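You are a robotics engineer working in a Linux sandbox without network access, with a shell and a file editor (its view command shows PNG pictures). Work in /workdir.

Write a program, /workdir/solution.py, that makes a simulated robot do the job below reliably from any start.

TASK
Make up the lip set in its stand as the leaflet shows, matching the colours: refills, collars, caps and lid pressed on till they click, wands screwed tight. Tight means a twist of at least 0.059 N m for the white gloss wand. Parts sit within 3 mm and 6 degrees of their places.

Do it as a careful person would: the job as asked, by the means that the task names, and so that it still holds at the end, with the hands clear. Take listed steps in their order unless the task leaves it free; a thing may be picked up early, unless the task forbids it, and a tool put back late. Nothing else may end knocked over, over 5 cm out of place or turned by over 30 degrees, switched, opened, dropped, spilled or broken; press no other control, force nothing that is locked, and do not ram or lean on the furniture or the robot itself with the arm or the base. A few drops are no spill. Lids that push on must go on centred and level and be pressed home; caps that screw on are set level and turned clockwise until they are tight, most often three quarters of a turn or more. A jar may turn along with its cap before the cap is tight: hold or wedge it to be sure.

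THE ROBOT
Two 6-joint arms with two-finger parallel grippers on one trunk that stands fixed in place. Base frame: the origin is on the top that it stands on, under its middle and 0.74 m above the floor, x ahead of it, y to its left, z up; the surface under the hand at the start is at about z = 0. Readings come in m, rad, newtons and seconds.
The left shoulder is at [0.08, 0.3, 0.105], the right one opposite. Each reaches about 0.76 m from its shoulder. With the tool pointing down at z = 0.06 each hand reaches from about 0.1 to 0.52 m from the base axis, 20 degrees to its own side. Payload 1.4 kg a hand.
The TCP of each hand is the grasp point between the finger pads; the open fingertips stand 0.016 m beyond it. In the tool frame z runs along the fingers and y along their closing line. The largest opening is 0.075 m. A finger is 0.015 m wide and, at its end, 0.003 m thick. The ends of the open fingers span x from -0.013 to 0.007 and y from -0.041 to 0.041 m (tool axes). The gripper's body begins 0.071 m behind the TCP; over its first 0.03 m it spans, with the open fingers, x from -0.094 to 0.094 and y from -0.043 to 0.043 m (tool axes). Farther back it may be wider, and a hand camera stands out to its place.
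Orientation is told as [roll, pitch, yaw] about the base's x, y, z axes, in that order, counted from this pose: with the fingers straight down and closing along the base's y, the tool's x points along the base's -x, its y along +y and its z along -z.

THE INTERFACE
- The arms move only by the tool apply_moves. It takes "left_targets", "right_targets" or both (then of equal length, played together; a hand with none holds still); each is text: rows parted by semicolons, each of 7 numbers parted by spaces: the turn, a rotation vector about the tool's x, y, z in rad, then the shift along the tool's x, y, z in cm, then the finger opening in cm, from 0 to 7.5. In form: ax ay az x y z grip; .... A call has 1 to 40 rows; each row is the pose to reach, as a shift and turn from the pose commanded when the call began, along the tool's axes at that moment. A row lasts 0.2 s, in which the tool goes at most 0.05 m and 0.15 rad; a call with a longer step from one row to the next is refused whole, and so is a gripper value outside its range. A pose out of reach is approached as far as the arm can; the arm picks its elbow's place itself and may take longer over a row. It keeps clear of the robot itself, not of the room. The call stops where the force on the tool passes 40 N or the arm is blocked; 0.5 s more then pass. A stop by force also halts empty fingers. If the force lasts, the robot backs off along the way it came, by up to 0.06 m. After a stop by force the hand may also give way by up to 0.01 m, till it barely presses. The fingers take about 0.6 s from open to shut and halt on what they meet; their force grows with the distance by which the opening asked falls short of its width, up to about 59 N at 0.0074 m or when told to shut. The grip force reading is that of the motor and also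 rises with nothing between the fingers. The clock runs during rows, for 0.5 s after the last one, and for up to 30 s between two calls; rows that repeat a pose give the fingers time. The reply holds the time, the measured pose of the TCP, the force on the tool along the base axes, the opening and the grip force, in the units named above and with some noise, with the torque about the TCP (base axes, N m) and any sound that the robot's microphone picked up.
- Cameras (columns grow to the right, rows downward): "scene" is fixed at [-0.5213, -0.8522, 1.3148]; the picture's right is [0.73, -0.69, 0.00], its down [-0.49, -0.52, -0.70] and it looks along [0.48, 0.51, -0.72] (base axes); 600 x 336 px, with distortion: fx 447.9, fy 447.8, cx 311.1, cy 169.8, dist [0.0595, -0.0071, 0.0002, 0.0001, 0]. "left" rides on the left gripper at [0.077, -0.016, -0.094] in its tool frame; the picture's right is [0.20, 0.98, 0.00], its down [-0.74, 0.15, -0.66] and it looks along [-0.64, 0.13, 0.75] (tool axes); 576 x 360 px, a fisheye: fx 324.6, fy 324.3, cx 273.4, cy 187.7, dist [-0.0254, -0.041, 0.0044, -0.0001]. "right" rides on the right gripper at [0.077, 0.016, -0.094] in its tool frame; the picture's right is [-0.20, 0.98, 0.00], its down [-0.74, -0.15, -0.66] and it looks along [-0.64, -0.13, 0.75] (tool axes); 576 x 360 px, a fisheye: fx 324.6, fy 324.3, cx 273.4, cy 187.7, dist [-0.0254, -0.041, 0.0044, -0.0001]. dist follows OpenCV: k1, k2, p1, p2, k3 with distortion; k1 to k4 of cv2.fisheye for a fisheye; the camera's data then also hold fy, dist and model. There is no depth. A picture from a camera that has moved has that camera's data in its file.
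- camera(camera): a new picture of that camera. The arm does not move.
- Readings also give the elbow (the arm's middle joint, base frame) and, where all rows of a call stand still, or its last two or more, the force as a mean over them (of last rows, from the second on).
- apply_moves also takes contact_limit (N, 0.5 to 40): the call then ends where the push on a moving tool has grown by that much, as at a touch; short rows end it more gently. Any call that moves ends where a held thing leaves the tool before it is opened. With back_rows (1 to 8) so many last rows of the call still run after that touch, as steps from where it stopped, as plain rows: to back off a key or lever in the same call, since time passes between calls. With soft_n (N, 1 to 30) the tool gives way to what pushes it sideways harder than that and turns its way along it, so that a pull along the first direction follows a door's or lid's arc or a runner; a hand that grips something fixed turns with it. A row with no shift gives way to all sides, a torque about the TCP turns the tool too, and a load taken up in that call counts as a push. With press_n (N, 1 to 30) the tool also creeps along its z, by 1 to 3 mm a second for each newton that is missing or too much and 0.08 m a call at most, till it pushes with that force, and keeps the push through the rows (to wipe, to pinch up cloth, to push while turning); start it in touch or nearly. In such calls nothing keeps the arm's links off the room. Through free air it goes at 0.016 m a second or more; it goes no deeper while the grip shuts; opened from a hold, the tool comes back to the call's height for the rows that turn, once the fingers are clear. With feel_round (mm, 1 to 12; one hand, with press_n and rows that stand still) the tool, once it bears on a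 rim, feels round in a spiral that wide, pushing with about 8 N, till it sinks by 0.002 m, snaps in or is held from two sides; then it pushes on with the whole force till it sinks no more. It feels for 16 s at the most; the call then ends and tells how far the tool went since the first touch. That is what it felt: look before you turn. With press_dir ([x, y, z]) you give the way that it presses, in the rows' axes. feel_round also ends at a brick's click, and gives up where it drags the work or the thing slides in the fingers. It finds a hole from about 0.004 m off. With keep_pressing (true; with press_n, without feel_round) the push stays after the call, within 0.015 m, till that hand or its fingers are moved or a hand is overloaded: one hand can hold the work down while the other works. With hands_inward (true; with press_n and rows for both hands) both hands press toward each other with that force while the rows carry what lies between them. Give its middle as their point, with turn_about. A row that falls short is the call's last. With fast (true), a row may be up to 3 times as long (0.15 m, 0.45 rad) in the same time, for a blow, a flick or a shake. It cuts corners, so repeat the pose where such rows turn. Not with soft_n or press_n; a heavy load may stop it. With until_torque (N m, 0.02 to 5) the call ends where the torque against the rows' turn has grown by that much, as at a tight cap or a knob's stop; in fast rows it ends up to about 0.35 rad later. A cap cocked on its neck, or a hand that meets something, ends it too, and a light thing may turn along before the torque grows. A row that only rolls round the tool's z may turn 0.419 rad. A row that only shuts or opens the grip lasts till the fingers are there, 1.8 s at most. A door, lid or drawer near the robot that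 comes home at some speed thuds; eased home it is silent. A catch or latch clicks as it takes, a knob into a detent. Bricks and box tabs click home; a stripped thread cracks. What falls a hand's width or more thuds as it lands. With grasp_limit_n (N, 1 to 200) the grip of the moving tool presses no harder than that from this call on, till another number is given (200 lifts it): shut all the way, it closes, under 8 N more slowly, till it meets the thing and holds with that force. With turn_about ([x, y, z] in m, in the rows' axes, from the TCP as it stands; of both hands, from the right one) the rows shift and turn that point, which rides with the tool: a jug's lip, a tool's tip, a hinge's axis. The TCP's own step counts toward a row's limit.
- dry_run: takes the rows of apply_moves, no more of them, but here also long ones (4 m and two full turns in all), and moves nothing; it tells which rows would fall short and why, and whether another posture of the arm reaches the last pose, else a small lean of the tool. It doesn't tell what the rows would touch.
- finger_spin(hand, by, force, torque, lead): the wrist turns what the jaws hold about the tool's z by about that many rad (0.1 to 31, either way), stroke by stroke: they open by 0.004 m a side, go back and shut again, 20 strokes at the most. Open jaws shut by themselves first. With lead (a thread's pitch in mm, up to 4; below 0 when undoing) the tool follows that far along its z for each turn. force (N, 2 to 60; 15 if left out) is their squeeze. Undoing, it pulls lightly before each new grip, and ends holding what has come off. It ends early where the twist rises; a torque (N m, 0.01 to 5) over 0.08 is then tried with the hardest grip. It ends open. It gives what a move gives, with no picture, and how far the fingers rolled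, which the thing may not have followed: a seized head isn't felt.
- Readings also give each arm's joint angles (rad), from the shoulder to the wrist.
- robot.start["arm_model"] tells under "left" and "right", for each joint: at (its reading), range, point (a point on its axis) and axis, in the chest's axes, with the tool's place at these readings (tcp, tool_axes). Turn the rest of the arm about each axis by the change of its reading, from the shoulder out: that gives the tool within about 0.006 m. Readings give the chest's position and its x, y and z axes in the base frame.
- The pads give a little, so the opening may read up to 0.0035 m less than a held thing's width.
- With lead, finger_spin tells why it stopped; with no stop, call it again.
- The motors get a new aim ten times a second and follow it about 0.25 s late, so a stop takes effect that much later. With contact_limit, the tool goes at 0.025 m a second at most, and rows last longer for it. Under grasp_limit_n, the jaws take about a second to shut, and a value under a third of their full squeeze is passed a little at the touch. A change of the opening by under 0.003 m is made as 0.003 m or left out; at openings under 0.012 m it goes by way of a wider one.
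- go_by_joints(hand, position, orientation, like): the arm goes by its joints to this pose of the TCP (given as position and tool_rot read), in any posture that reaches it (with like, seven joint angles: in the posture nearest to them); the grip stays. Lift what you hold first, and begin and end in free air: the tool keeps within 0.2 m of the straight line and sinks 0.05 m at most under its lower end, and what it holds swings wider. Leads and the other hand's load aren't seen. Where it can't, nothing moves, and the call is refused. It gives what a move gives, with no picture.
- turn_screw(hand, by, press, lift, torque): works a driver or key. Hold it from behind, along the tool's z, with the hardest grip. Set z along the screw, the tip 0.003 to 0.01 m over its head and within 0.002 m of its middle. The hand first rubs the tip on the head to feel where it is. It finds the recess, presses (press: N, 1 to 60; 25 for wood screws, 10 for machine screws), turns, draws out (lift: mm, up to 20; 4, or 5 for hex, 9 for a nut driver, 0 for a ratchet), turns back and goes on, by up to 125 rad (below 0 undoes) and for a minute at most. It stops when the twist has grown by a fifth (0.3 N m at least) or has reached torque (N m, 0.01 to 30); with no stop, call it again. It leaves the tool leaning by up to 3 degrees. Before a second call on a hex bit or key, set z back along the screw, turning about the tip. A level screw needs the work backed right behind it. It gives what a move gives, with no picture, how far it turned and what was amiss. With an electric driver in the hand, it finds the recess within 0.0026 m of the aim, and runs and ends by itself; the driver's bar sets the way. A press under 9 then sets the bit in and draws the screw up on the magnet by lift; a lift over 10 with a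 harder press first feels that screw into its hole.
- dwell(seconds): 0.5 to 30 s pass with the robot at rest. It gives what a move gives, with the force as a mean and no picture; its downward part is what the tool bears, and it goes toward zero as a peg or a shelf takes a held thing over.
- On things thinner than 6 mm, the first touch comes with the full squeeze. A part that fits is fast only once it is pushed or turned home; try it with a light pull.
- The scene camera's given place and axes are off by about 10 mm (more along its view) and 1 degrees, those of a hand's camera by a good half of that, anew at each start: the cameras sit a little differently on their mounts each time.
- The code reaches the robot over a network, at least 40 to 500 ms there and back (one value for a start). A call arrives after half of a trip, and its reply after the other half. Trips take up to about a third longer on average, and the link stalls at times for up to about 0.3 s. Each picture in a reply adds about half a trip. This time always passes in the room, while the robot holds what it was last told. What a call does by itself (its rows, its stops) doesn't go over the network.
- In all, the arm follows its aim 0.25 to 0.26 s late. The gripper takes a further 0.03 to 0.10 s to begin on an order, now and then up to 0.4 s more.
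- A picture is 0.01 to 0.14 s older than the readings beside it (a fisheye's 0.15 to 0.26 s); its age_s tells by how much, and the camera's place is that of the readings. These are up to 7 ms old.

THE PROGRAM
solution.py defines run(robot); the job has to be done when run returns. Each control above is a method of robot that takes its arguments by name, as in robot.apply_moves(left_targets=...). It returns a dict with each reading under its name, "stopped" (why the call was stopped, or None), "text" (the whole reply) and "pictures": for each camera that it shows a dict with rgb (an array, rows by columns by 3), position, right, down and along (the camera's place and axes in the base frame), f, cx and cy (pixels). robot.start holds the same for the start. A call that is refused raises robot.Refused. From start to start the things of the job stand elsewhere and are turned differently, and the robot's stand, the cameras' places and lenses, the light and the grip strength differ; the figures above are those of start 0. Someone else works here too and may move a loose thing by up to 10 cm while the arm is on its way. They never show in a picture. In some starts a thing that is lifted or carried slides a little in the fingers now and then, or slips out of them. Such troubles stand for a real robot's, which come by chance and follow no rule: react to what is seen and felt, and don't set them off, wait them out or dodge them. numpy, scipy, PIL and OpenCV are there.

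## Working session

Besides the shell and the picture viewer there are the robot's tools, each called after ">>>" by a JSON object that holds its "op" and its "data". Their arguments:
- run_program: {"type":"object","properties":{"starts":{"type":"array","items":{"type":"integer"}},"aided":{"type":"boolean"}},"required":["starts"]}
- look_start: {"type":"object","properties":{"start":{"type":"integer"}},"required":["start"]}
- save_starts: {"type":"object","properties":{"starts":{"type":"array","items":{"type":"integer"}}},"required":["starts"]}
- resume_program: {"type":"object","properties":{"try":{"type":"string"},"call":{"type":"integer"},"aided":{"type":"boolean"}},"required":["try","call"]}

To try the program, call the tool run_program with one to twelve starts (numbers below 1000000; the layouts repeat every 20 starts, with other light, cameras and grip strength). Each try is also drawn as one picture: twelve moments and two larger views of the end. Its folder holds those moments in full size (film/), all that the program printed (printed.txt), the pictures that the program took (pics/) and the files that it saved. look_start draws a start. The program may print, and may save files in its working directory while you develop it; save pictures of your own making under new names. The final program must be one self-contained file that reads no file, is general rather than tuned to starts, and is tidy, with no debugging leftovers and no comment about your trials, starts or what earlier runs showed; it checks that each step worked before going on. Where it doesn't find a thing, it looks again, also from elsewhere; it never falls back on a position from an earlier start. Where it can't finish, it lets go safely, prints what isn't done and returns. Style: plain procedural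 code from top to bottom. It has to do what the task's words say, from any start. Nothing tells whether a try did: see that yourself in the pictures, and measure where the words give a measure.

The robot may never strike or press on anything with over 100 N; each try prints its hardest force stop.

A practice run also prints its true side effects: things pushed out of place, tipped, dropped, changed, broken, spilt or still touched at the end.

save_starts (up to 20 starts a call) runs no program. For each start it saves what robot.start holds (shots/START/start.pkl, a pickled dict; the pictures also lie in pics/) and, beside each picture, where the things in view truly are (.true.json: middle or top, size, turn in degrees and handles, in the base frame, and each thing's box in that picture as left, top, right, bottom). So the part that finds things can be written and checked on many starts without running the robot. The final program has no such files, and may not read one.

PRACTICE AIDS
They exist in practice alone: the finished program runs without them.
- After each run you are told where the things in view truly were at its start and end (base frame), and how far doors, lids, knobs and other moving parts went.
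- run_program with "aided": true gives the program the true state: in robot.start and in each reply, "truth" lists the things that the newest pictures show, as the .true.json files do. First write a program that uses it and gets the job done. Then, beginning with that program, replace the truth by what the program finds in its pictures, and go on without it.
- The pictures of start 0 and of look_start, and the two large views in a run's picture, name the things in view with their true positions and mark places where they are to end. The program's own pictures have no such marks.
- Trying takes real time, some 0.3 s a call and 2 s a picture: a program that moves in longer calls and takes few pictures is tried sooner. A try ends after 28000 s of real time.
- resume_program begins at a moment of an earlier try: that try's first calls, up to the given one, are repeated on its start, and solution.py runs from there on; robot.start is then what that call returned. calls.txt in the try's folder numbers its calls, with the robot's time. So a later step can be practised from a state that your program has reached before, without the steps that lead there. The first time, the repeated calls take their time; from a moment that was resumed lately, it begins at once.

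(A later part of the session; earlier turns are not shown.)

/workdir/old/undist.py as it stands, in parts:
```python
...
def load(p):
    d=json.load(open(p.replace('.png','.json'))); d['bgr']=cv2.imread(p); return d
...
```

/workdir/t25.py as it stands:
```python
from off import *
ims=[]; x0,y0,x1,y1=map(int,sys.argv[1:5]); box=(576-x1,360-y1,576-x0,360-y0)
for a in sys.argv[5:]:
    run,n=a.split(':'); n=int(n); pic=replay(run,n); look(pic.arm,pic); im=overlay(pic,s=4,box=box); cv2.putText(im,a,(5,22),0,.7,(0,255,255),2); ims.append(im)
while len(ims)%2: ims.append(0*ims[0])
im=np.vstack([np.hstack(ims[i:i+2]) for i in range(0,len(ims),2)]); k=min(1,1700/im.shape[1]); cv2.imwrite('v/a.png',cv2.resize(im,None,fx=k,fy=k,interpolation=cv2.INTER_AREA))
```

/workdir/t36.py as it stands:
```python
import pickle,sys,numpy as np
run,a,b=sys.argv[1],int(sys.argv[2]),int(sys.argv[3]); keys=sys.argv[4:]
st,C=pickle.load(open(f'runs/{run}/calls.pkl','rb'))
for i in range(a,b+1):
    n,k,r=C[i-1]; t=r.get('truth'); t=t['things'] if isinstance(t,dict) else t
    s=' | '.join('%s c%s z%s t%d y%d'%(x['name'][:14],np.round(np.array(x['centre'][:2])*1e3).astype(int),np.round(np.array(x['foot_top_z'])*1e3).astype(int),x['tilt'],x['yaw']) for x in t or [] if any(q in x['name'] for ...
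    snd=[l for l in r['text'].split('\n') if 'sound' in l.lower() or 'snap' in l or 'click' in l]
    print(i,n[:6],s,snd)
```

>>> {"op": "run_program", "data": {"starts": [75,35,55,15,74,43], "aided": true}}

```text
start 75: the program ran to its end; ended at 1785 s after 1096 calls; force stops 0; side effects: none; picture: runs/032_start75/film.png
truly, at the start (base frame, m): stone lip set stand middle [0.436, -0.042, 0.015], turned -102.0 degrees; red lipstick case middle [0.309, 0.15, 0.026], turned 88.0 degrees; pink lipstick case middle [0.313, 0.274, 0.026], turned 88.0 degrees; purple lipstick case middle [0.311, 0.212, 0.026], turned 88.0 degrees; orange gloss tube middle [0.397, -0.305, 0.044], turned 93.0 degrees; brown gloss tube middle [0.4, -0.367, 0.044], turned 93.0 degrees; teal gloss tube middle [0.394, -0.243, 0.044], turned 93.0 degrees; green balm pot middle [0.34, 0.33, 0.02], turned 88.0 degrees; red lipstick refill middle [0.381, 0.209, 0.029], turned 88.0 degrees; gold lipstick cap middle [0.453, 0.269, 0.032], turned 88.0 degrees; pink lipstick refill middle [0.379, 0.147, 0.029], turned 88.0 degrees; gold lipstick cap middle [0.451, 0.207, 0.032], turned 88.0 degrees; purple lipstick refill middle [0.383, 0.271, 0.029], turned 88.0 degrees; gold lipstick cap middle [0.449, 0.145, 0.032], turned 88.0 degrees; gold gloss collar middle [0.324, -0.246, 0.01], turned 93.0 degrees; white gloss wand middle [0.466, -0.239, 0.05], turned 93.0 degrees
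truly, at the end (base frame, m): stone lip set stand middle [0.436, -0.042, 0.015], turned -102.0 degrees; red lipstick case middle [0.425, 0.044, 0.035], turned 78.0 degrees; pink lipstick case middle [0.415, -0.007, 0.035], turned -12.0 degrees; purple lipstick case middle [0.404, -0.058, 0.035], turned 78.0 degrees; orange gloss tube middle [0.48, 0.033, 0.045], turned -105.0 degrees; brown gloss tube middle [0.47, -0.018, 0.045], turned 166.0 degrees; teal gloss tube middle [0.459, -0.069, 0.045], turned 75.0 degrees; green balm pot middle [0.42, -0.121, 0.035], turned -12.0 degrees; gold lipstick cap middle [0.425, 0.044, 0.071], turned 56.0 degrees; gold lipstick cap middle [0.415, -0.007, 0.071], turned 60.0 degrees; gold lipstick cap middle [0.404, -0.058, 0.071], turned 64.0 degrees; gold gloss collar middle [0.48, 0.033, 0.069], turned 116.0 degrees; white gloss wand middle [0.48, 0.033, 0.069], turned 120.0 degrees; gold gloss collar middle [0.47, -0.018, 0.069], turned 130.0 degrees; white gloss wand middle [0.47, -0.018, 0.069], turned 126.0 degrees; white gloss wand middle [0.459, -0.069, 0.069], turned 129.0 degrees
The lip set is made up.

start 35: the program ran to its end; ended at 2628 s after 1689 calls; force stops 0; side effects: ls pot is still touched; ls lid is still touched; picture: runs/032_start35/film.png
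truly, at the start (base frame, m): stone lip set stand middle [0.436, -0.042, 0.015], turned -102.0 degrees; red lipstick case middle [0.309, 0.15, 0.026], turned 88.0 degrees; pink lipstick case middle [0.313, 0.274, 0.026], turned 88.0 degrees; purple lipstick case middle [0.311, 0.212, 0.026], turned 88.0 degrees; orange gloss tube middle [0.397, -0.305, 0.044], turned 93.0 degrees; brown gloss tube middle [0.4, -0.367, 0.044], turned 93.0 degrees; teal gloss tube middle [0.394, -0.243, 0.044], turned 93.0 degrees; green balm pot middle [0.34, 0.33, 0.02], turned 88.0 degrees; red lipstick refill middle [0.381, 0.209, 0.029], turned 88.0 degrees; gold lipstick cap middle [0.453, 0.269, 0.032], turned 88.0 degrees; pink lipstick refill middle [0.379, 0.147, 0.029], turned 88.0 degrees; gold lipstick cap middle [0.451, 0.207, 0.032], turned 88.0 degrees; purple lipstick refill middle [0.383, 0.271, 0.029], turned 88.0 degrees; gold lipstick cap middle [0.449, 0.145, 0.032], turned 88.0 degrees; gold gloss collar middle [0.324, -0.246, 0.01], turned 93.0 degrees; white gloss wand middle [0.466, -0.239, 0.05], turned 93.0 degrees
truly, at the end (base frame, m): stone lip set stand middle [0.436, -0.042, 0.015], turned -102.0 degrees; red lipstick case middle [0.426, 0.044, 0.035], turned 78.0 degrees; pink lipstick case middle [0.415, -0.007, 0.035], turned 78.0 degrees; purple lipstick case middle [0.405, -0.058, 0.035], turned 78.0 degrees; orange gloss tube middle [0.48, 0.033, 0.045], turned -105.0 degrees; brown gloss tube middle [0.47, -0.018, 0.045], turned 165.0 degrees; teal gloss tube middle [0.46, -0.069, 0.045], turned 78.0 degrees; green balm pot middle [0.444, 0.265, 0.02], turned 31.0 degrees; gold lipstick cap middle [0.426, 0.044, 0.071], turned 57.0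 degrees; gold lipstick cap middle [0.415, -0.007, 0.071], turned 60.0 degrees; gold lipstick cap middle [0.405, -0.058, 0.071], turned 63.0 degrees; gold gloss collar middle [0.48, 0.033, 0.069], turned 101.0 degrees; white gloss wand middle [0.48, 0.033, 0.069], turned 120.0 degrees; white gloss wand middle [0.47, -0.018, 0.069], turned 127.0 degrees; white gloss wand middle [0.46, -0.069, 0.069], turned 132.0 degrees; gold balm lid middle [0.444, 0.265, 0.035], turned 72.0 degrees
collar at the orange pocket: the gold collar did not click
collar at the orange pocket: the gold collar did not click
collar at the orange pocket: the gold collar did not click
collar at the orange pocket: the gold collar did not click
collar at the orange pocket: the gold collar did not click
collar at the orange pocket: the gold collar did not click
lid at the green pocket: the left arm cannot reach there
lid at the green pocket: the gold lid does not come down
lid at the green pocket: the gold lid does not come down
lid at the green pocket: the gold lid does not come down
lid at the green pocket: the gold lid does not come down
lid at the green pocket: the gold lid does not come down
lid at the green pocket: the gold lid does not come down
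lid at the green pocket: the gold lid does not come down
lid at the green pocket: the gold lid does not come down
lid at the green pocket: the gold lid does not come down
clearing the hands: the gold lid does not come down
clearing the hands: the gold lid does not come down
clearing the hands: the gold lid does not come down
Not done: lid at the green pocket

start 55: the program ran to its end; ended at 2214 s after 1162 calls; force stops 0; side effects: none; picture: runs/032_start55/film.png
truly, at the start (base frame, m): stone lip set stand middle [0.436, -0.042, 0.015], turned -102.0 degrees; red lipstick case middle [0.309, 0.15, 0.026], turned 88.0 degrees; pink lipstick case middle [0.313, 0.274, 0.026], turned 88.0 degrees; purple lipstick case middle [0.311, 0.212, 0.026], turned 88.0 degrees; orange gloss tube middle [0.397, -0.305, 0.044], turned 93.0 degrees; brown gloss tube middle [0.4, -0.367, 0.044], turned 93.0 degrees; teal gloss tube middle [0.394, -0.243, 0.044], turned 93.0 degrees; green balm pot middle [0.34, 0.33, 0.02], turned 88.0 degrees; red lipstick refill middle [0.381, 0.209, 0.029], turned 88.0 degrees; gold lipstick cap middle [0.453, 0.269, 0.032], turned 88.0 degrees; pink lipstick refill middle [0.379, 0.147, 0.029], turned 88.0 degrees; gold lipstick cap middle [0.451, 0.207, 0.032], turned 88.0 degrees; purple lipstick refill middle [0.383, 0.271, 0.029], turned 88.0 degrees; gold lipstick cap middle [0.449, 0.145, 0.032], turned 88.0 degrees; gold gloss collar middle [0.324, -0.246, 0.01], turned 93.0 degrees; white gloss wand middle [0.466, -0.239, 0.05], turned 93.0 degrees
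truly, at the end (base frame, m): stone lip set stand middle [0.436, -0.042, 0.015], turned -102.0 degrees; red lipstick case middle [0.426, 0.044, 0.035], turned 78.0 degrees; pink lipstick case middle [0.415, -0.007, 0.035], turned 78.0 degrees; purple lipstick case middle [0.404, -0.058, 0.035], turned 78.0 degrees; orange gloss tube middle [0.48, 0.033, 0.045], turned -105.0 degrees; brown gloss tube middle [0.469, -0.018, 0.045], turned 165.0 degrees; teal gloss tube middle [0.459, -0.069, 0.045], turned 75.0 degrees; green balm pot middle [0.433, -0.134, 0.045], turned -12.0 degrees; gold lipstick cap middle [0.426, 0.044, 0.071], turned 56.0 degrees; gold lipstick cap middle [0.415, -0.007, 0.071], turned 60.0 degrees; gold lipstick cap middle [0.404, -0.058, 0.071], turned 63.0 degrees; white gloss wand middle [0.48, 0.033, 0.069], turned 120.0 degrees; gold gloss collar middle [0.469, -0.018, 0.069], turned 132.0 degrees; white gloss wand middle [0.469, -0.018, 0.069], turned 126.0 degrees; gold gloss collar middle [0.459, -0.069, 0.069], turned 153.0 degrees; white gloss wand middle [0.459, -0.069, 0.069], turned 128.0 degrees
collar at the teal pocket: the gold collar is not where it was
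The lip set is made up.

start 15: the program ran to its end; ended at 2239 s after 1192 calls; force stops 0; side effects: none; picture: runs/032_start15/film.png
truly, at the start (base frame, m): stone lip set stand middle [0.436, -0.042, 0.015], turned -102.0 degrees; red lipstick case middle [0.309, 0.15, 0.026], turned 88.0 degrees; pink lipstick case middle [0.313, 0.274, 0.026], turned 88.0 degrees; purple lipstick case middle [0.311, 0.212, 0.026], turned 88.0 degrees; orange gloss tube middle [0.397, -0.305, 0.044], turned 93.0 degrees; brown gloss tube middle [0.4, -0.367, 0.044], turned 93.0 degrees; teal gloss tube middle [0.394, -0.243, 0.044], turned 93.0 degrees; green balm pot middle [0.34, 0.33, 0.02], turned 88.0 degrees; red lipstick refill middle [0.381, 0.209, 0.029], turned 88.0 degrees; gold lipstick cap middle [0.453, 0.269, 0.032], turned 88.0 degrees; pink lipstick refill middle [0.379, 0.147, 0.029], turned 88.0 degrees; gold lipstick cap middle [0.451, 0.207, 0.032], turned 88.0 degrees; purple lipstick refill middle [0.383, 0.271, 0.029], turned 88.0 degrees; gold lipstick cap middle [0.449, 0.145, 0.032], turned 88.0 degrees; gold gloss collar middle [0.324, -0.246, 0.01], turned 93.0 degrees; white gloss wand middle [0.466, -0.239, 0.05], turned 93.0 degrees
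truly, at the end (base frame, m): stone lip set stand middle [0.436, -0.042, 0.015], turned -102.0 degrees; red lipstick case middle [0.426, 0.044, 0.035], turned 78.0 degrees; pink lipstick case middle [0.415, -0.007, 0.035], turned 78.0 degrees; purple lipstick case middle [0.405, -0.058, 0.035], turned 78.0 degrees; orange gloss tube middle [0.48, 0.033, 0.045], turned -105.0 degrees; brown gloss tube middle [0.47, -0.018, 0.045], turned 165.0 degrees; teal gloss tube middle [0.459, -0.069, 0.045], turned 75.0 degrees; green balm pot middle [0.42, -0.121, 0.035], turned -12.0 degrees; gold lipstick cap middle [0.426, 0.044, 0.071], turned 57.0 degrees; gold lipstick cap middle [0.415, -0.007, 0.071], turned 60.0 degrees; gold lipstick cap middle [0.405, -0.058, 0.071], turned 63.0 degrees; white gloss wand middle [0.48, 0.033, 0.069], turned 120.0 degrees; gold gloss collar middle [0.47, -0.018, 0.069], turned 133.0 degrees; white gloss wand middle [0.47, -0.018, 0.069], turned 127.0 degrees; white gloss wand middle [0.459, -0.069, 0.069], turned 129.0 degrees; gold balm lid middle [0.42, -0.121, 0.049], turned 32.0 degrees
wand at the brown pocket: the white wand is stuck on its way
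The lip set is made up.

start 74: the program ran to its end; ended at 1768 s after 1088 calls; force stops 0; side effects: none; picture: runs/032_start74/film.png
truly, at the start (base frame, m): stone lip set stand middle [0.265, -0.178, 0.015], turned 11.0 degrees; red lipstick case middle [0.272, 0.021, 0.026], turned 91.0 degrees; pink lipstick case middle [0.27, 0.145, 0.026], turned 91.0 degrees; purple lipstick case middle [0.271, 0.083, 0.026], turned 91.0 degrees; orange gloss tube middle [0.336, -0.396, 0.044], turned 91.0 degrees; brown gloss tube middle [0.337, -0.458, 0.044], turned 91.0 degrees; teal gloss tube middle [0.334, -0.334, 0.044], turned 91.0 degrees; green balm pot middle [0.295, 0.202, 0.02], turned 91.0 degrees; red lipstick refill middle [0.341, 0.084, 0.029], turned 91.0 degrees; gold lipstick cap middle [0.41, 0.146, 0.032], turned 91.0 degrees; pink lipstick refill middle [0.342, 0.022, 0.029], turned 91.0 degrees; gold lipstick cap middle [0.411, 0.084, 0.032], turned 91.0 degrees; purple lipstick refill middle [0.34, 0.145, 0.029], turned 91.0 degrees; gold lipstick cap middle [0.412, 0.022, 0.032], turned 91.0 degrees; gold gloss collar middle [0.264, -0.336, 0.01], turned 91.0 degrees; white gloss wand middle [0.406, -0.333, 0.05], turned 91.0 degrees
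truly, at the end (base frame, m): stone lip set stand middle [0.265, -0.178, 0.015], turned 11.0 degrees; red lipstick case middle [0.191, -0.222, 0.035], turned -79.0 degrees; pink lipstick case middle [0.241, -0.212, 0.035], turned 101.0 degrees; purple lipstick case middle [0.293, -0.202, 0.035], turned 11.0 degrees; orange gloss tube middle [0.179, -0.167, 0.045], turned 98.0 degrees; brown gloss tube middle [0.23, -0.157, 0.045], turned 98.0 degrees; teal gloss tube middle [0.281, -0.147, 0.045], turned 98.0 degrees; green balm pot middle [0.344, -0.163, 0.035], turned -79.0 degrees; gold lipstick cap middle [0.191, -0.222, 0.071], turned 58.0 degrees; gold lipstick cap middle [0.241, -0.212, 0.071], turned 28.0 degrees; gold lipstick cap middle [0.293, -0.202, 0.071], turned 91.0 degrees; gold gloss collar middle [0.23, -0.157, 0.069], turned 141.0 degrees; white gloss wand middle [0.179, -0.167, 0.069], turned 145.0 degrees; gold gloss collar middle [0.281, -0.147, 0.069], turned 152.0 degrees; white gloss wand middle [0.23, -0.157, 0.069], turned 145.0 degrees; gold gloss collar middle [0.179, -0.167, 0.069], turned 157.0 degrees
cap at the red pocket: the gold cap did not click
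The lip set is made up.

start 43: the program ran to its end; ended at 1879 s after 1072 calls; force stops 0; side effects: none; picture: runs/032_start43/film.png
truly, at the start (base frame, m): stone lip set stand middle [0.309, 0.024, 0.015], turned -10.0 degrees; red lipstick case middle [0.264, 0.196, 0.026], turned 93.0 degrees; pink lipstick case middle [0.258, 0.32, 0.026], turned 93.0 degrees; purple lipstick case middle [0.261, 0.258, 0.026], turned 93.0 degrees; orange gloss tube middle [0.338, -0.267, 0.044], turned 83.0 degrees; brown gloss tube middle [0.33, -0.329, 0.044], turned 83.0 degrees; teal gloss tube middle [0.346, -0.206, 0.044], turned 83.0 degrees; green balm pot middle [0.281, 0.378, 0.02], turned 93.0 degrees; red lipstick refill middle [0.331, 0.261, 0.029], turned 93.0 degrees; gold lipstick cap middle [0.398, 0.326, 0.032], turned 93.0 degrees; pink lipstick refill middle [0.334, 0.199, 0.029], turned 93.0 degrees; gold lipstick cap middle [0.401, 0.264, 0.032], turned 93.0 degrees; purple lipstick refill middle [0.328, 0.323, 0.029], turned 93.0 degrees; gold lipstick cap middle [0.404, 0.202, 0.032], turned 93.0 degrees; gold gloss collar middle [0.277, -0.197, 0.01], turned 83.0 degrees; white gloss wand middle [0.417, -0.215, 0.05], turned 83.0 degrees
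truly, at the end (base frame, m): stone lip set stand middle [0.308, 0.024, 0.015], turned -10.0 degrees; pink lipstick case middle [0.274, 0.001, 0.035], turned -10.0 degrees; purple lipstick case middle [0.325, -0.008, 0.035], turned -10.0 degrees; brown gloss tube middle [0.284, 0.057, 0.045], turned 167.0 degrees; teal gloss tube middle [0.335, 0.047, 0.045], turned 167.0 degrees; green balm pot middle [0.388, 0.009, 0.035], turned 80.0 degrees; gold lipstick cap middle [0.274, 0.001, 0.071], turned 47.0 degrees; gold lipstick cap middle [0.325, -0.008, 0.071], turned 56.0 degrees; gold gloss collar middle [0.284, 0.057, 0.069], turned 113.0 degrees; gold gloss collar middle [0.335, 0.047, 0.069], turned 122.0 degrees; white gloss wand middle [0.284, 0.057, 0.069], turned 134.0 degrees; white gloss wand middle [0.335, 0.047, 0.069], turned 139.0 degrees; gold balm lid middle [0.388, 0.009, 0.049], turned 57.0 degrees; lilac t-shirt middle [0.338, 0.591, 0.04], its own corners (two of the hem, then the upper outer ends) [[0.343, 0.672, 0.007], [0.361, 0.596, 0.006], [0.24, 0.575, 0.006], [0.411, 0.652, 0.008]], the middle of its top edge [0.285, 0.499, 0.007], 17% lying open; dark gloss tray middle [0.334, -0.298, 0.028], turned -97.0 degrees; dark lipstick tray middle [0.33, 0.292, 0.007], turned -87.0 degrees
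collar at the orange pocket: the right arm cannot reach there
cap at the red pocket: the gold cap did not click
pot at the green pocket: the green pot is stuck on its way
The lip set is made up.
```

```bash
cd /workdir && cp old/final_v1.py solution.py; n=$(grep -n "==== green pot" runs/032_start55/log.txt | head -1 | cut -d: -f1); sed -n "$n,\$p" runs/032_start55/log.txt | cut -c1-200 | grep -v "  look.*missing \[\]"
```

```text
[1058 2006s] ==== green pot white stand left tilt 8.00 cost 3.87 spot [0.18 0.   0.  ]
[1062 2014s] pick h 26.50 miss [-6.65 -6.63 -8.77 -2.96  0.11 -0.46] sup 0.53
[1064 2017s] pick h 3.00 miss [-4.3   1.36 -2.79  1.95 -0.34  0.  ] sup 0.56
[1068 2024s] closed gap 37.20 force 26.50
[1080 2048s] put down [ 0.76 -1.56  1.7   1.28 -0.33 -0.56]
[1084 2053s] ==== green pot white stand right tilt 20.00 cost 1.70 spot None
[1091 2074s] pick h 26.50 miss [ 0.25 -0.61 -4.57  0.59 -0.05 -1.18] sup 0.74
[1094 2078s] pick h 3.00 miss [-3.19  4.62  2.02  2.03  0.51  1.11] sup 0.69
[1099 2087s] closed gap 37.20 force 26.90
[1100 2089s] checkpoint 1100
[1104 2097s] over [ 20.75 -20.07  12.25   1.17   5.27  12.28] in hand [  2.05 -21.72  -0.24   0.5    0.05   1.11] sup 0.63 1.00
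[1109 2105s]   hover [-46.16 -44.55  -1.76   2.38  -2.41   3.02] sup 0.61 0.62 ERR [-0.59  1.07 -0.26] tilt 3
[1110 2112s]    slid [-18.61 -22.49   1.37  -1.87   2.02  -4.69] [-1.0, 0.2, 0.1]
[1111 2114s]    righted [ -6.05 -15.53   4.36   0.94   1.08  -8.56] [-1.2, -0.8, -2.6]
[1112 2114s]       look right share 0.65  missing ['orange tube 0.22'] held 0.64 cpu 0.17
[1112 2114s]    seen [-2.34  3.65  4.09 -0.07  0.37 -8.4 ] 0.64 0.73 ERR [-0.03  0.82  0.35] tilt 1
[1112 2114s] ENTERED green pot 0
[1113 2116s]    sink F 1.50 short -0.47 off [ 2.32 -1.39 -3.15 -0.81 -0.02] F [3.6, 1.8, 7.4] None  
[1114 2117s]    sink F 1.50 short -0.47 off [ 1.33 -1.3   0.52 -0.03  0.24] F [2.0, 0.7, 9.0] None  
[1115 2118s]    sink F 3 short -0.57 off [ 1.37 -1.36 -1.48 -0.11  0.11] F [0.0, -0.5, 9.5] None  
[1116 2120s]    eased 0.06 [3.4, 1.7, 3.3]
[1117 2120s]   pressed 1.02 0.64 ERR [-0.96 -0.85  0.77] tilt 1
[1120 2125s] left pot [   4.1   -10.49 3128.92    0.02   -0.3     0.26] 0.63 ERR [-0.04 -0.23  0.01] tilt 0
[1120 2125s] checkpoint 1120
[1121 2129s] ==== gold lid green pot left tilt 28.00 cost 2.81 spot None
[1126 2143s] pick h 20.00 miss [ -0.65 -10.85   1.4    0.27   0.48  -0.79] sup 0.89
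[1128 2146s] pick h 3.00 miss [-2.35  1.83  0.52  0.17  0.69  1.76] sup 0.75
[1133 2155s] closed gap 38.80 force 27.60
[1134 2156s] checkpoint 1134
[1138 2167s] over [  2.24 -24.04  -2.5    4.12   1.89  23.14] in hand [ 0.9  -1.42  0.03  0.14  0.09 -0.18] sup 0.84 0.47
[1149 2186s]   hover [  -3.9  -179.78   -2.93   -1.23   -0.54   -1.21] sup 0.73 0.60 
[1150 2190s]    slid [  -3.8  -184.78   -2.98    1.66   -0.18   -5.02] [-2.3, 3.3, 2.8]
[1151 2193s]    righted [ -8.22 -52.03  -0.01  10.32  -0.01   7.9 ] [-5.6, 7.6, -1.8]
[1152 2193s]    seen [-17.16  74.71   3.47  -0.85  -0.07  -3.78] 0.86 0.76 
[1152 2193s] ENTERED gold lid 0
[1153 2195s]    sink F 1.50 short -18.74 off [ -3.52  96.83   0.73 -19.52  -1.25] F [8.1, -8.9, 2.0] None SNAP 
[1154 2196s]    eased 0.92 [5.6, -7.3, 7.4]
[1157 2200s]       look left share 0.58  missing ['gold lid 0.11'] held  cpu 0.11
[1159 2203s]       look left share 0.64  missing ['gold lid 0.10'] held  cpu 0.10
[1161 2205s] left lid [   -0.      -0.   -2250.89     0.       0.       0.  ] 0.10 
[1161 2205s] checkpoint 1161
[1162 2214s] checkpoint 1162
```

```bash
cd /workdir && sed -n "/^\[1134/,/^\[1153/p" runs/032_start55/log.txt | cut -c1-200 | grep look; python t25.py 0 0 576 360 032_start55:1138 032_start55:1147 032_start55:1152 032_start55:1157; python t36.py 032_start55 1138 1162 'balm' | cut -c1-200;  python - <<'E'
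import pickle,numpy as np
np.set_printoptions(precision=3,suppress=True,linewidth=200)
st,C=pickle.load(open('/workdir/runs/032_start55/calls.pkl','rb'))
for i in range(1136,1158):
    n,k,r=C[i-1]
    if n!='camera': print(i,np.array(r['left_position']),np.array(r['left_joint angles']),r['left_ft_force'],r['stopped'], [l for l in r['text'].split('\n') if 'heard' in l or 'short' in l or 'reach' in l])
E
```

```text
[1136 2163s]       look left share 0.76  missing [] held 0.94 cpu 0.17
[1138 2167s]       look left share 0.55  missing [] held 0.84 cpu 0.13
[1147 2181s]       look left share 0.56 * missing [] held 0.73 cpu 0.27
[1152 2193s]       look left share 0.73  missing [] held 0.86 cpu 0.16
1138 camera green balm pot c[ 419 -120] z[20 50] t0 y-12 []
1139 apply_ green balm pot c[ 419 -120] z[20 50] t0 y-12 []
1140 apply_ green balm pot c[ 419 -120] z[20 50] t0 y-12 []
1141 apply_ green balm pot c[ 419 -120] z[20 50] t0 y-12 []
1142 apply_ green balm pot c[ 419 -120] z[20 50] t0 y-12 []
1143 apply_ green balm pot c[ 420 -121] z[20 50] t0 y-12 []
1144 apply_ green balm pot c[ 420 -121] z[20 50] t0 y-12 []
1145 apply_ green balm pot c[ 420 -121] z[20 50] t0 y-12 []
1146 apply_ green balm pot c[ 419 -121] z[20 50] t0 y-12 []
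1147 camera green balm pot c[ 419 -121] z[20 50] t0 y-12 []
1148 apply_ green balm pot c[ 419 -121] z[20 50] t0 y-12 []
1149 apply_ green balm pot c[ 419 -121] z[20 50] t0 y-12 []
1150 apply_ green balm pot c[ 420 -121] z[20 50] t0 y-12 []
1151 apply_ green balm pot c[ 420 -120] z[20 50] t0 y-12 []
1152 camera green balm pot c[ 420 -120] z[20 50] t0 y-12 []
1153 apply_ green balm pot c[ 426 -126] z[34 66] t2 y-12 ['heard: snap']
1154 apply_ green balm pot c[ 432 -132] z[28 63] t5 y-12 []
1155 apply_ green balm pot c[ 433 -134] z[30 60] t0 y-12 []
1156 apply_ green balm pot c[ 433 -134] z[30 60] t0 y-12 []
1157 camera green balm pot c[ 433 -134] z[30 60] t0 y-12 []
1158 apply_ green balm pot c[ 433 -134] z[30 60] t0 y-12 []
1159 camera green balm pot c[ 433 -134] z[30 60] t0 y-12 []
1160 apply_ green balm pot c[ 433 -134] z[30 60] t0 y-12 []
1161 camera green balm pot c[ 433 -134] z[30 60] t0 y-12 []
1162 apply_ green balm pot c[ 433 -134] z[30 60] t0 y-12 []
1137 [ 0.412 -0.135  0.109] [0.887 0.808 0.    0.826 0.901 1.564 0.014] [-8.1, 9.8, -3.9] None []
1139 [ 0.409 -0.134  0.095] [0.89  0.827 0.    0.833 0.909 1.566 0.019] [4.5, -6.3, 3.2] None []
1140 [ 0.409 -0.133  0.093] [0.89  0.827 0.    0.843 0.904 1.564 0.017] [1.9, -1.7, -0.3] None []
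1141 [ 0.41  -0.135  0.098] [0.89  0.827 0.    0.829 0.904 1.566 0.017] [2.4, -3.2, 1.0] None []
1142 [ 0.41  -0.134  0.097] [0.888 0.826 0.    0.834 0.904 1.564 0.019] [-3.5, 3.7, -3.3] None []
1143 [ 0.406 -0.13   0.09 ] [0.89  0.693 0.    1.121 0.677 1.569 0.021] [1.0, -1.0, 1.0] None []
1144 [ 0.405 -0.13   0.09 ] [0.892 0.693 0.    1.121 0.677 1.569 0.021] [-3.4, 3.1, -2.4] None []
1145 [ 0.407 -0.134  0.092] [0.894 0.693 0.    1.119 0.66  1.567 0.023] [2.1, -3.2, 1.3] None []
1146 [ 0.406 -0.132  0.089] [0.892 0.693 0.    1.131 0.66  1.569 0.023] [-3.4, 5.2, -2.6] None []
1148 [ 0.407 -0.132  0.089] [0.892 0.693 0.    1.129 0.658 1.569 0.023] [-2.3, 3.4, -1.4] None []
1149 [ 0.407 -0.133  0.09 ] [0.892 0.693 0.    1.129 0.654 1.564 0.023] [0.9, -0.7, -0.9] None []
1150 [ 0.409 -0.135  0.086] [0.89  0.702 0.    1.131 0.637 1.566 0.023] [-2.3, 3.3, 2.8] None []
1151 [ 0.416 -0.143  0.097] [0.888 1.03  0.    0.436 1.14  1.562 0.021] [-5.6, 7.6, -1.8] None []
1153 [ 0.405 -0.131  0.071] [0.895 0.885 0.    0.805 0.948 1.576 0.021] [8.1, -8.9, 2.0] None ['heard: snap']
1154 [ 0.421 -0.146  0.093] [0.892 0.831 0.    0.864 0.806 1.578 0.021] [5.6, -7.3, 7.4] None []
1155 [ 0.419 -0.144  0.087] [0.892 0.829 0.    0.887 0.799 1.578 0.023] [3.2, -4.5, 2.1] None []
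1156 [ 0.42  -0.145  0.116] [0.89  0.836 0.    0.768 0.89  1.576 0.021] [-1.3, 2.5, -0.9] None []
```

View /workdir/v/a.png

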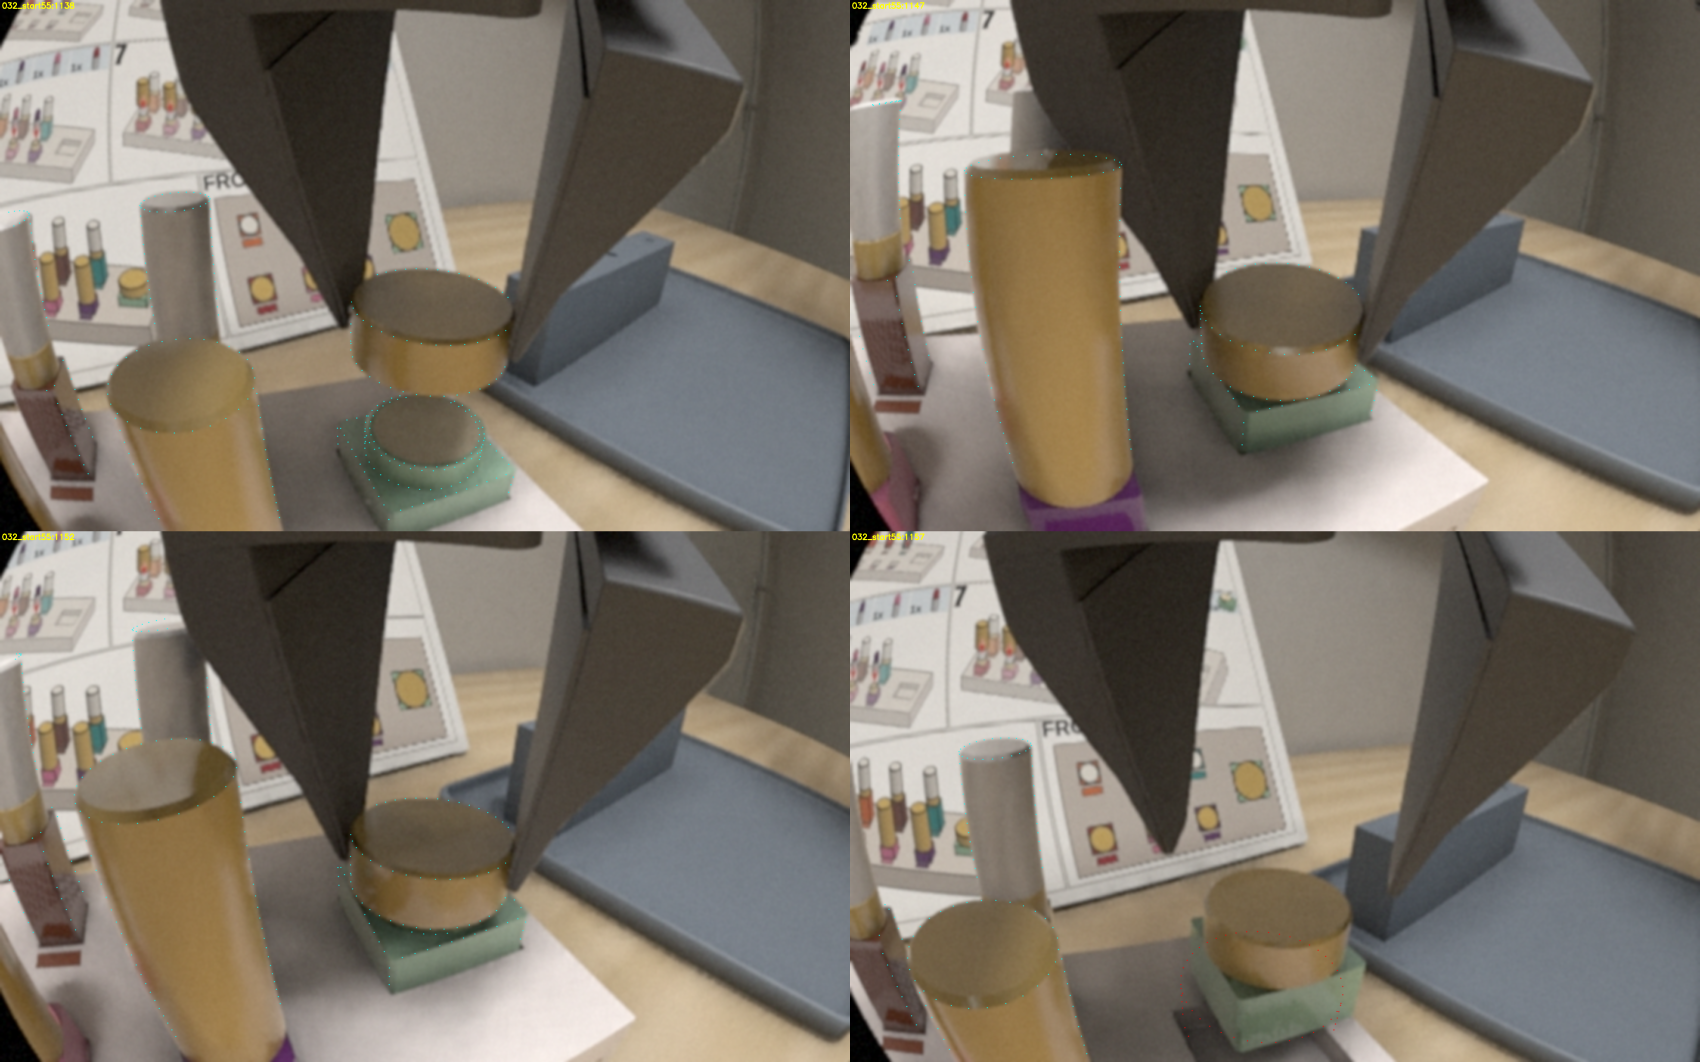

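```bash
cd /workdir; ls; ls src; wc -l src/*; cat mk.sh final.sh; ls runs | tail -20
```

```text
body.py
calls.py
cols.pkl
crop.py
det1.pkl
det2.pkl
e10.py
e11.py
e12.py
e13.py
e14.py
e15.py
e16.py
e17.py
e18.py
e19.py
e20.py
e21.py
e6.py
e7.py
e8.py
e9.py
ed.py
ends.py
exlib.py
final.sh
fingers.pkl
fingers.py
kin.py
lay.py
lint.py
mk.sh
moved.py
o1.txt
o2.txt
off.py
old
partba.py
pics
raw.py
rows.pkl
runs
sheet.py
shots
solution.py
src
standba.pkl
standba.py
start0
svy.pkl
t1.py
t10.py
t11.py
t12.py
t13.py
t14.py
t15.py
t16.py
t17.py
t18.py
t19.out
t19.py
t2.py
t20.py
t21.py
t21a.out
t21b.out
t22.py
t23.py
t24.py
t25.py
t26.py
t27.py
t28.py
t29.py
t3.py
t30.py
t31.py
t32.py
t33.py
t34.py
t35.py
t36.py
t37.py
t38.py
t39.py
t4.py
t40.py
t5.py
t6.py
t7.py
t8.py
t9.py
tones.pkl
tones2.pkl
v
vis0.py
w.pkl
w2.pkl
w_new.pkl
w_old.pkl
a_base.py
b_move.py
c_see.py
d_plan.py
dev.py
e_find.py
f_work.py
layouts.py
   317 src/a_base.py
   178 src/b_move.py
   370 src/c_see.py
   155 src/d_plan.py
    87 src/dev.py
   315 src/e_find.py
   452 src/f_work.py
     1 src/layouts.py
  1875 total
#!/bin/bash
cat src/[a-z]_*.py src/dev.py src/layouts.py $1 > solution.py && python -m pyflakes solution.py 2>/dev/null | grep -i undefined; python -c "import ast;ast.parse(open('solution.py').read())"
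#!/bin/bash
cat src/[a-z]_*.py | grep -v '# dev$' > ${1:-solution.py}
030_start43
030_start48
030_start56
030_start58
030_start65
030_start66
031_start70
031_start71
031_start72
031_start73
031_start74
031_start75
031_start76
031_start78
032_start15
032_start35
032_start43
032_start55
032_start74
032_start75
```

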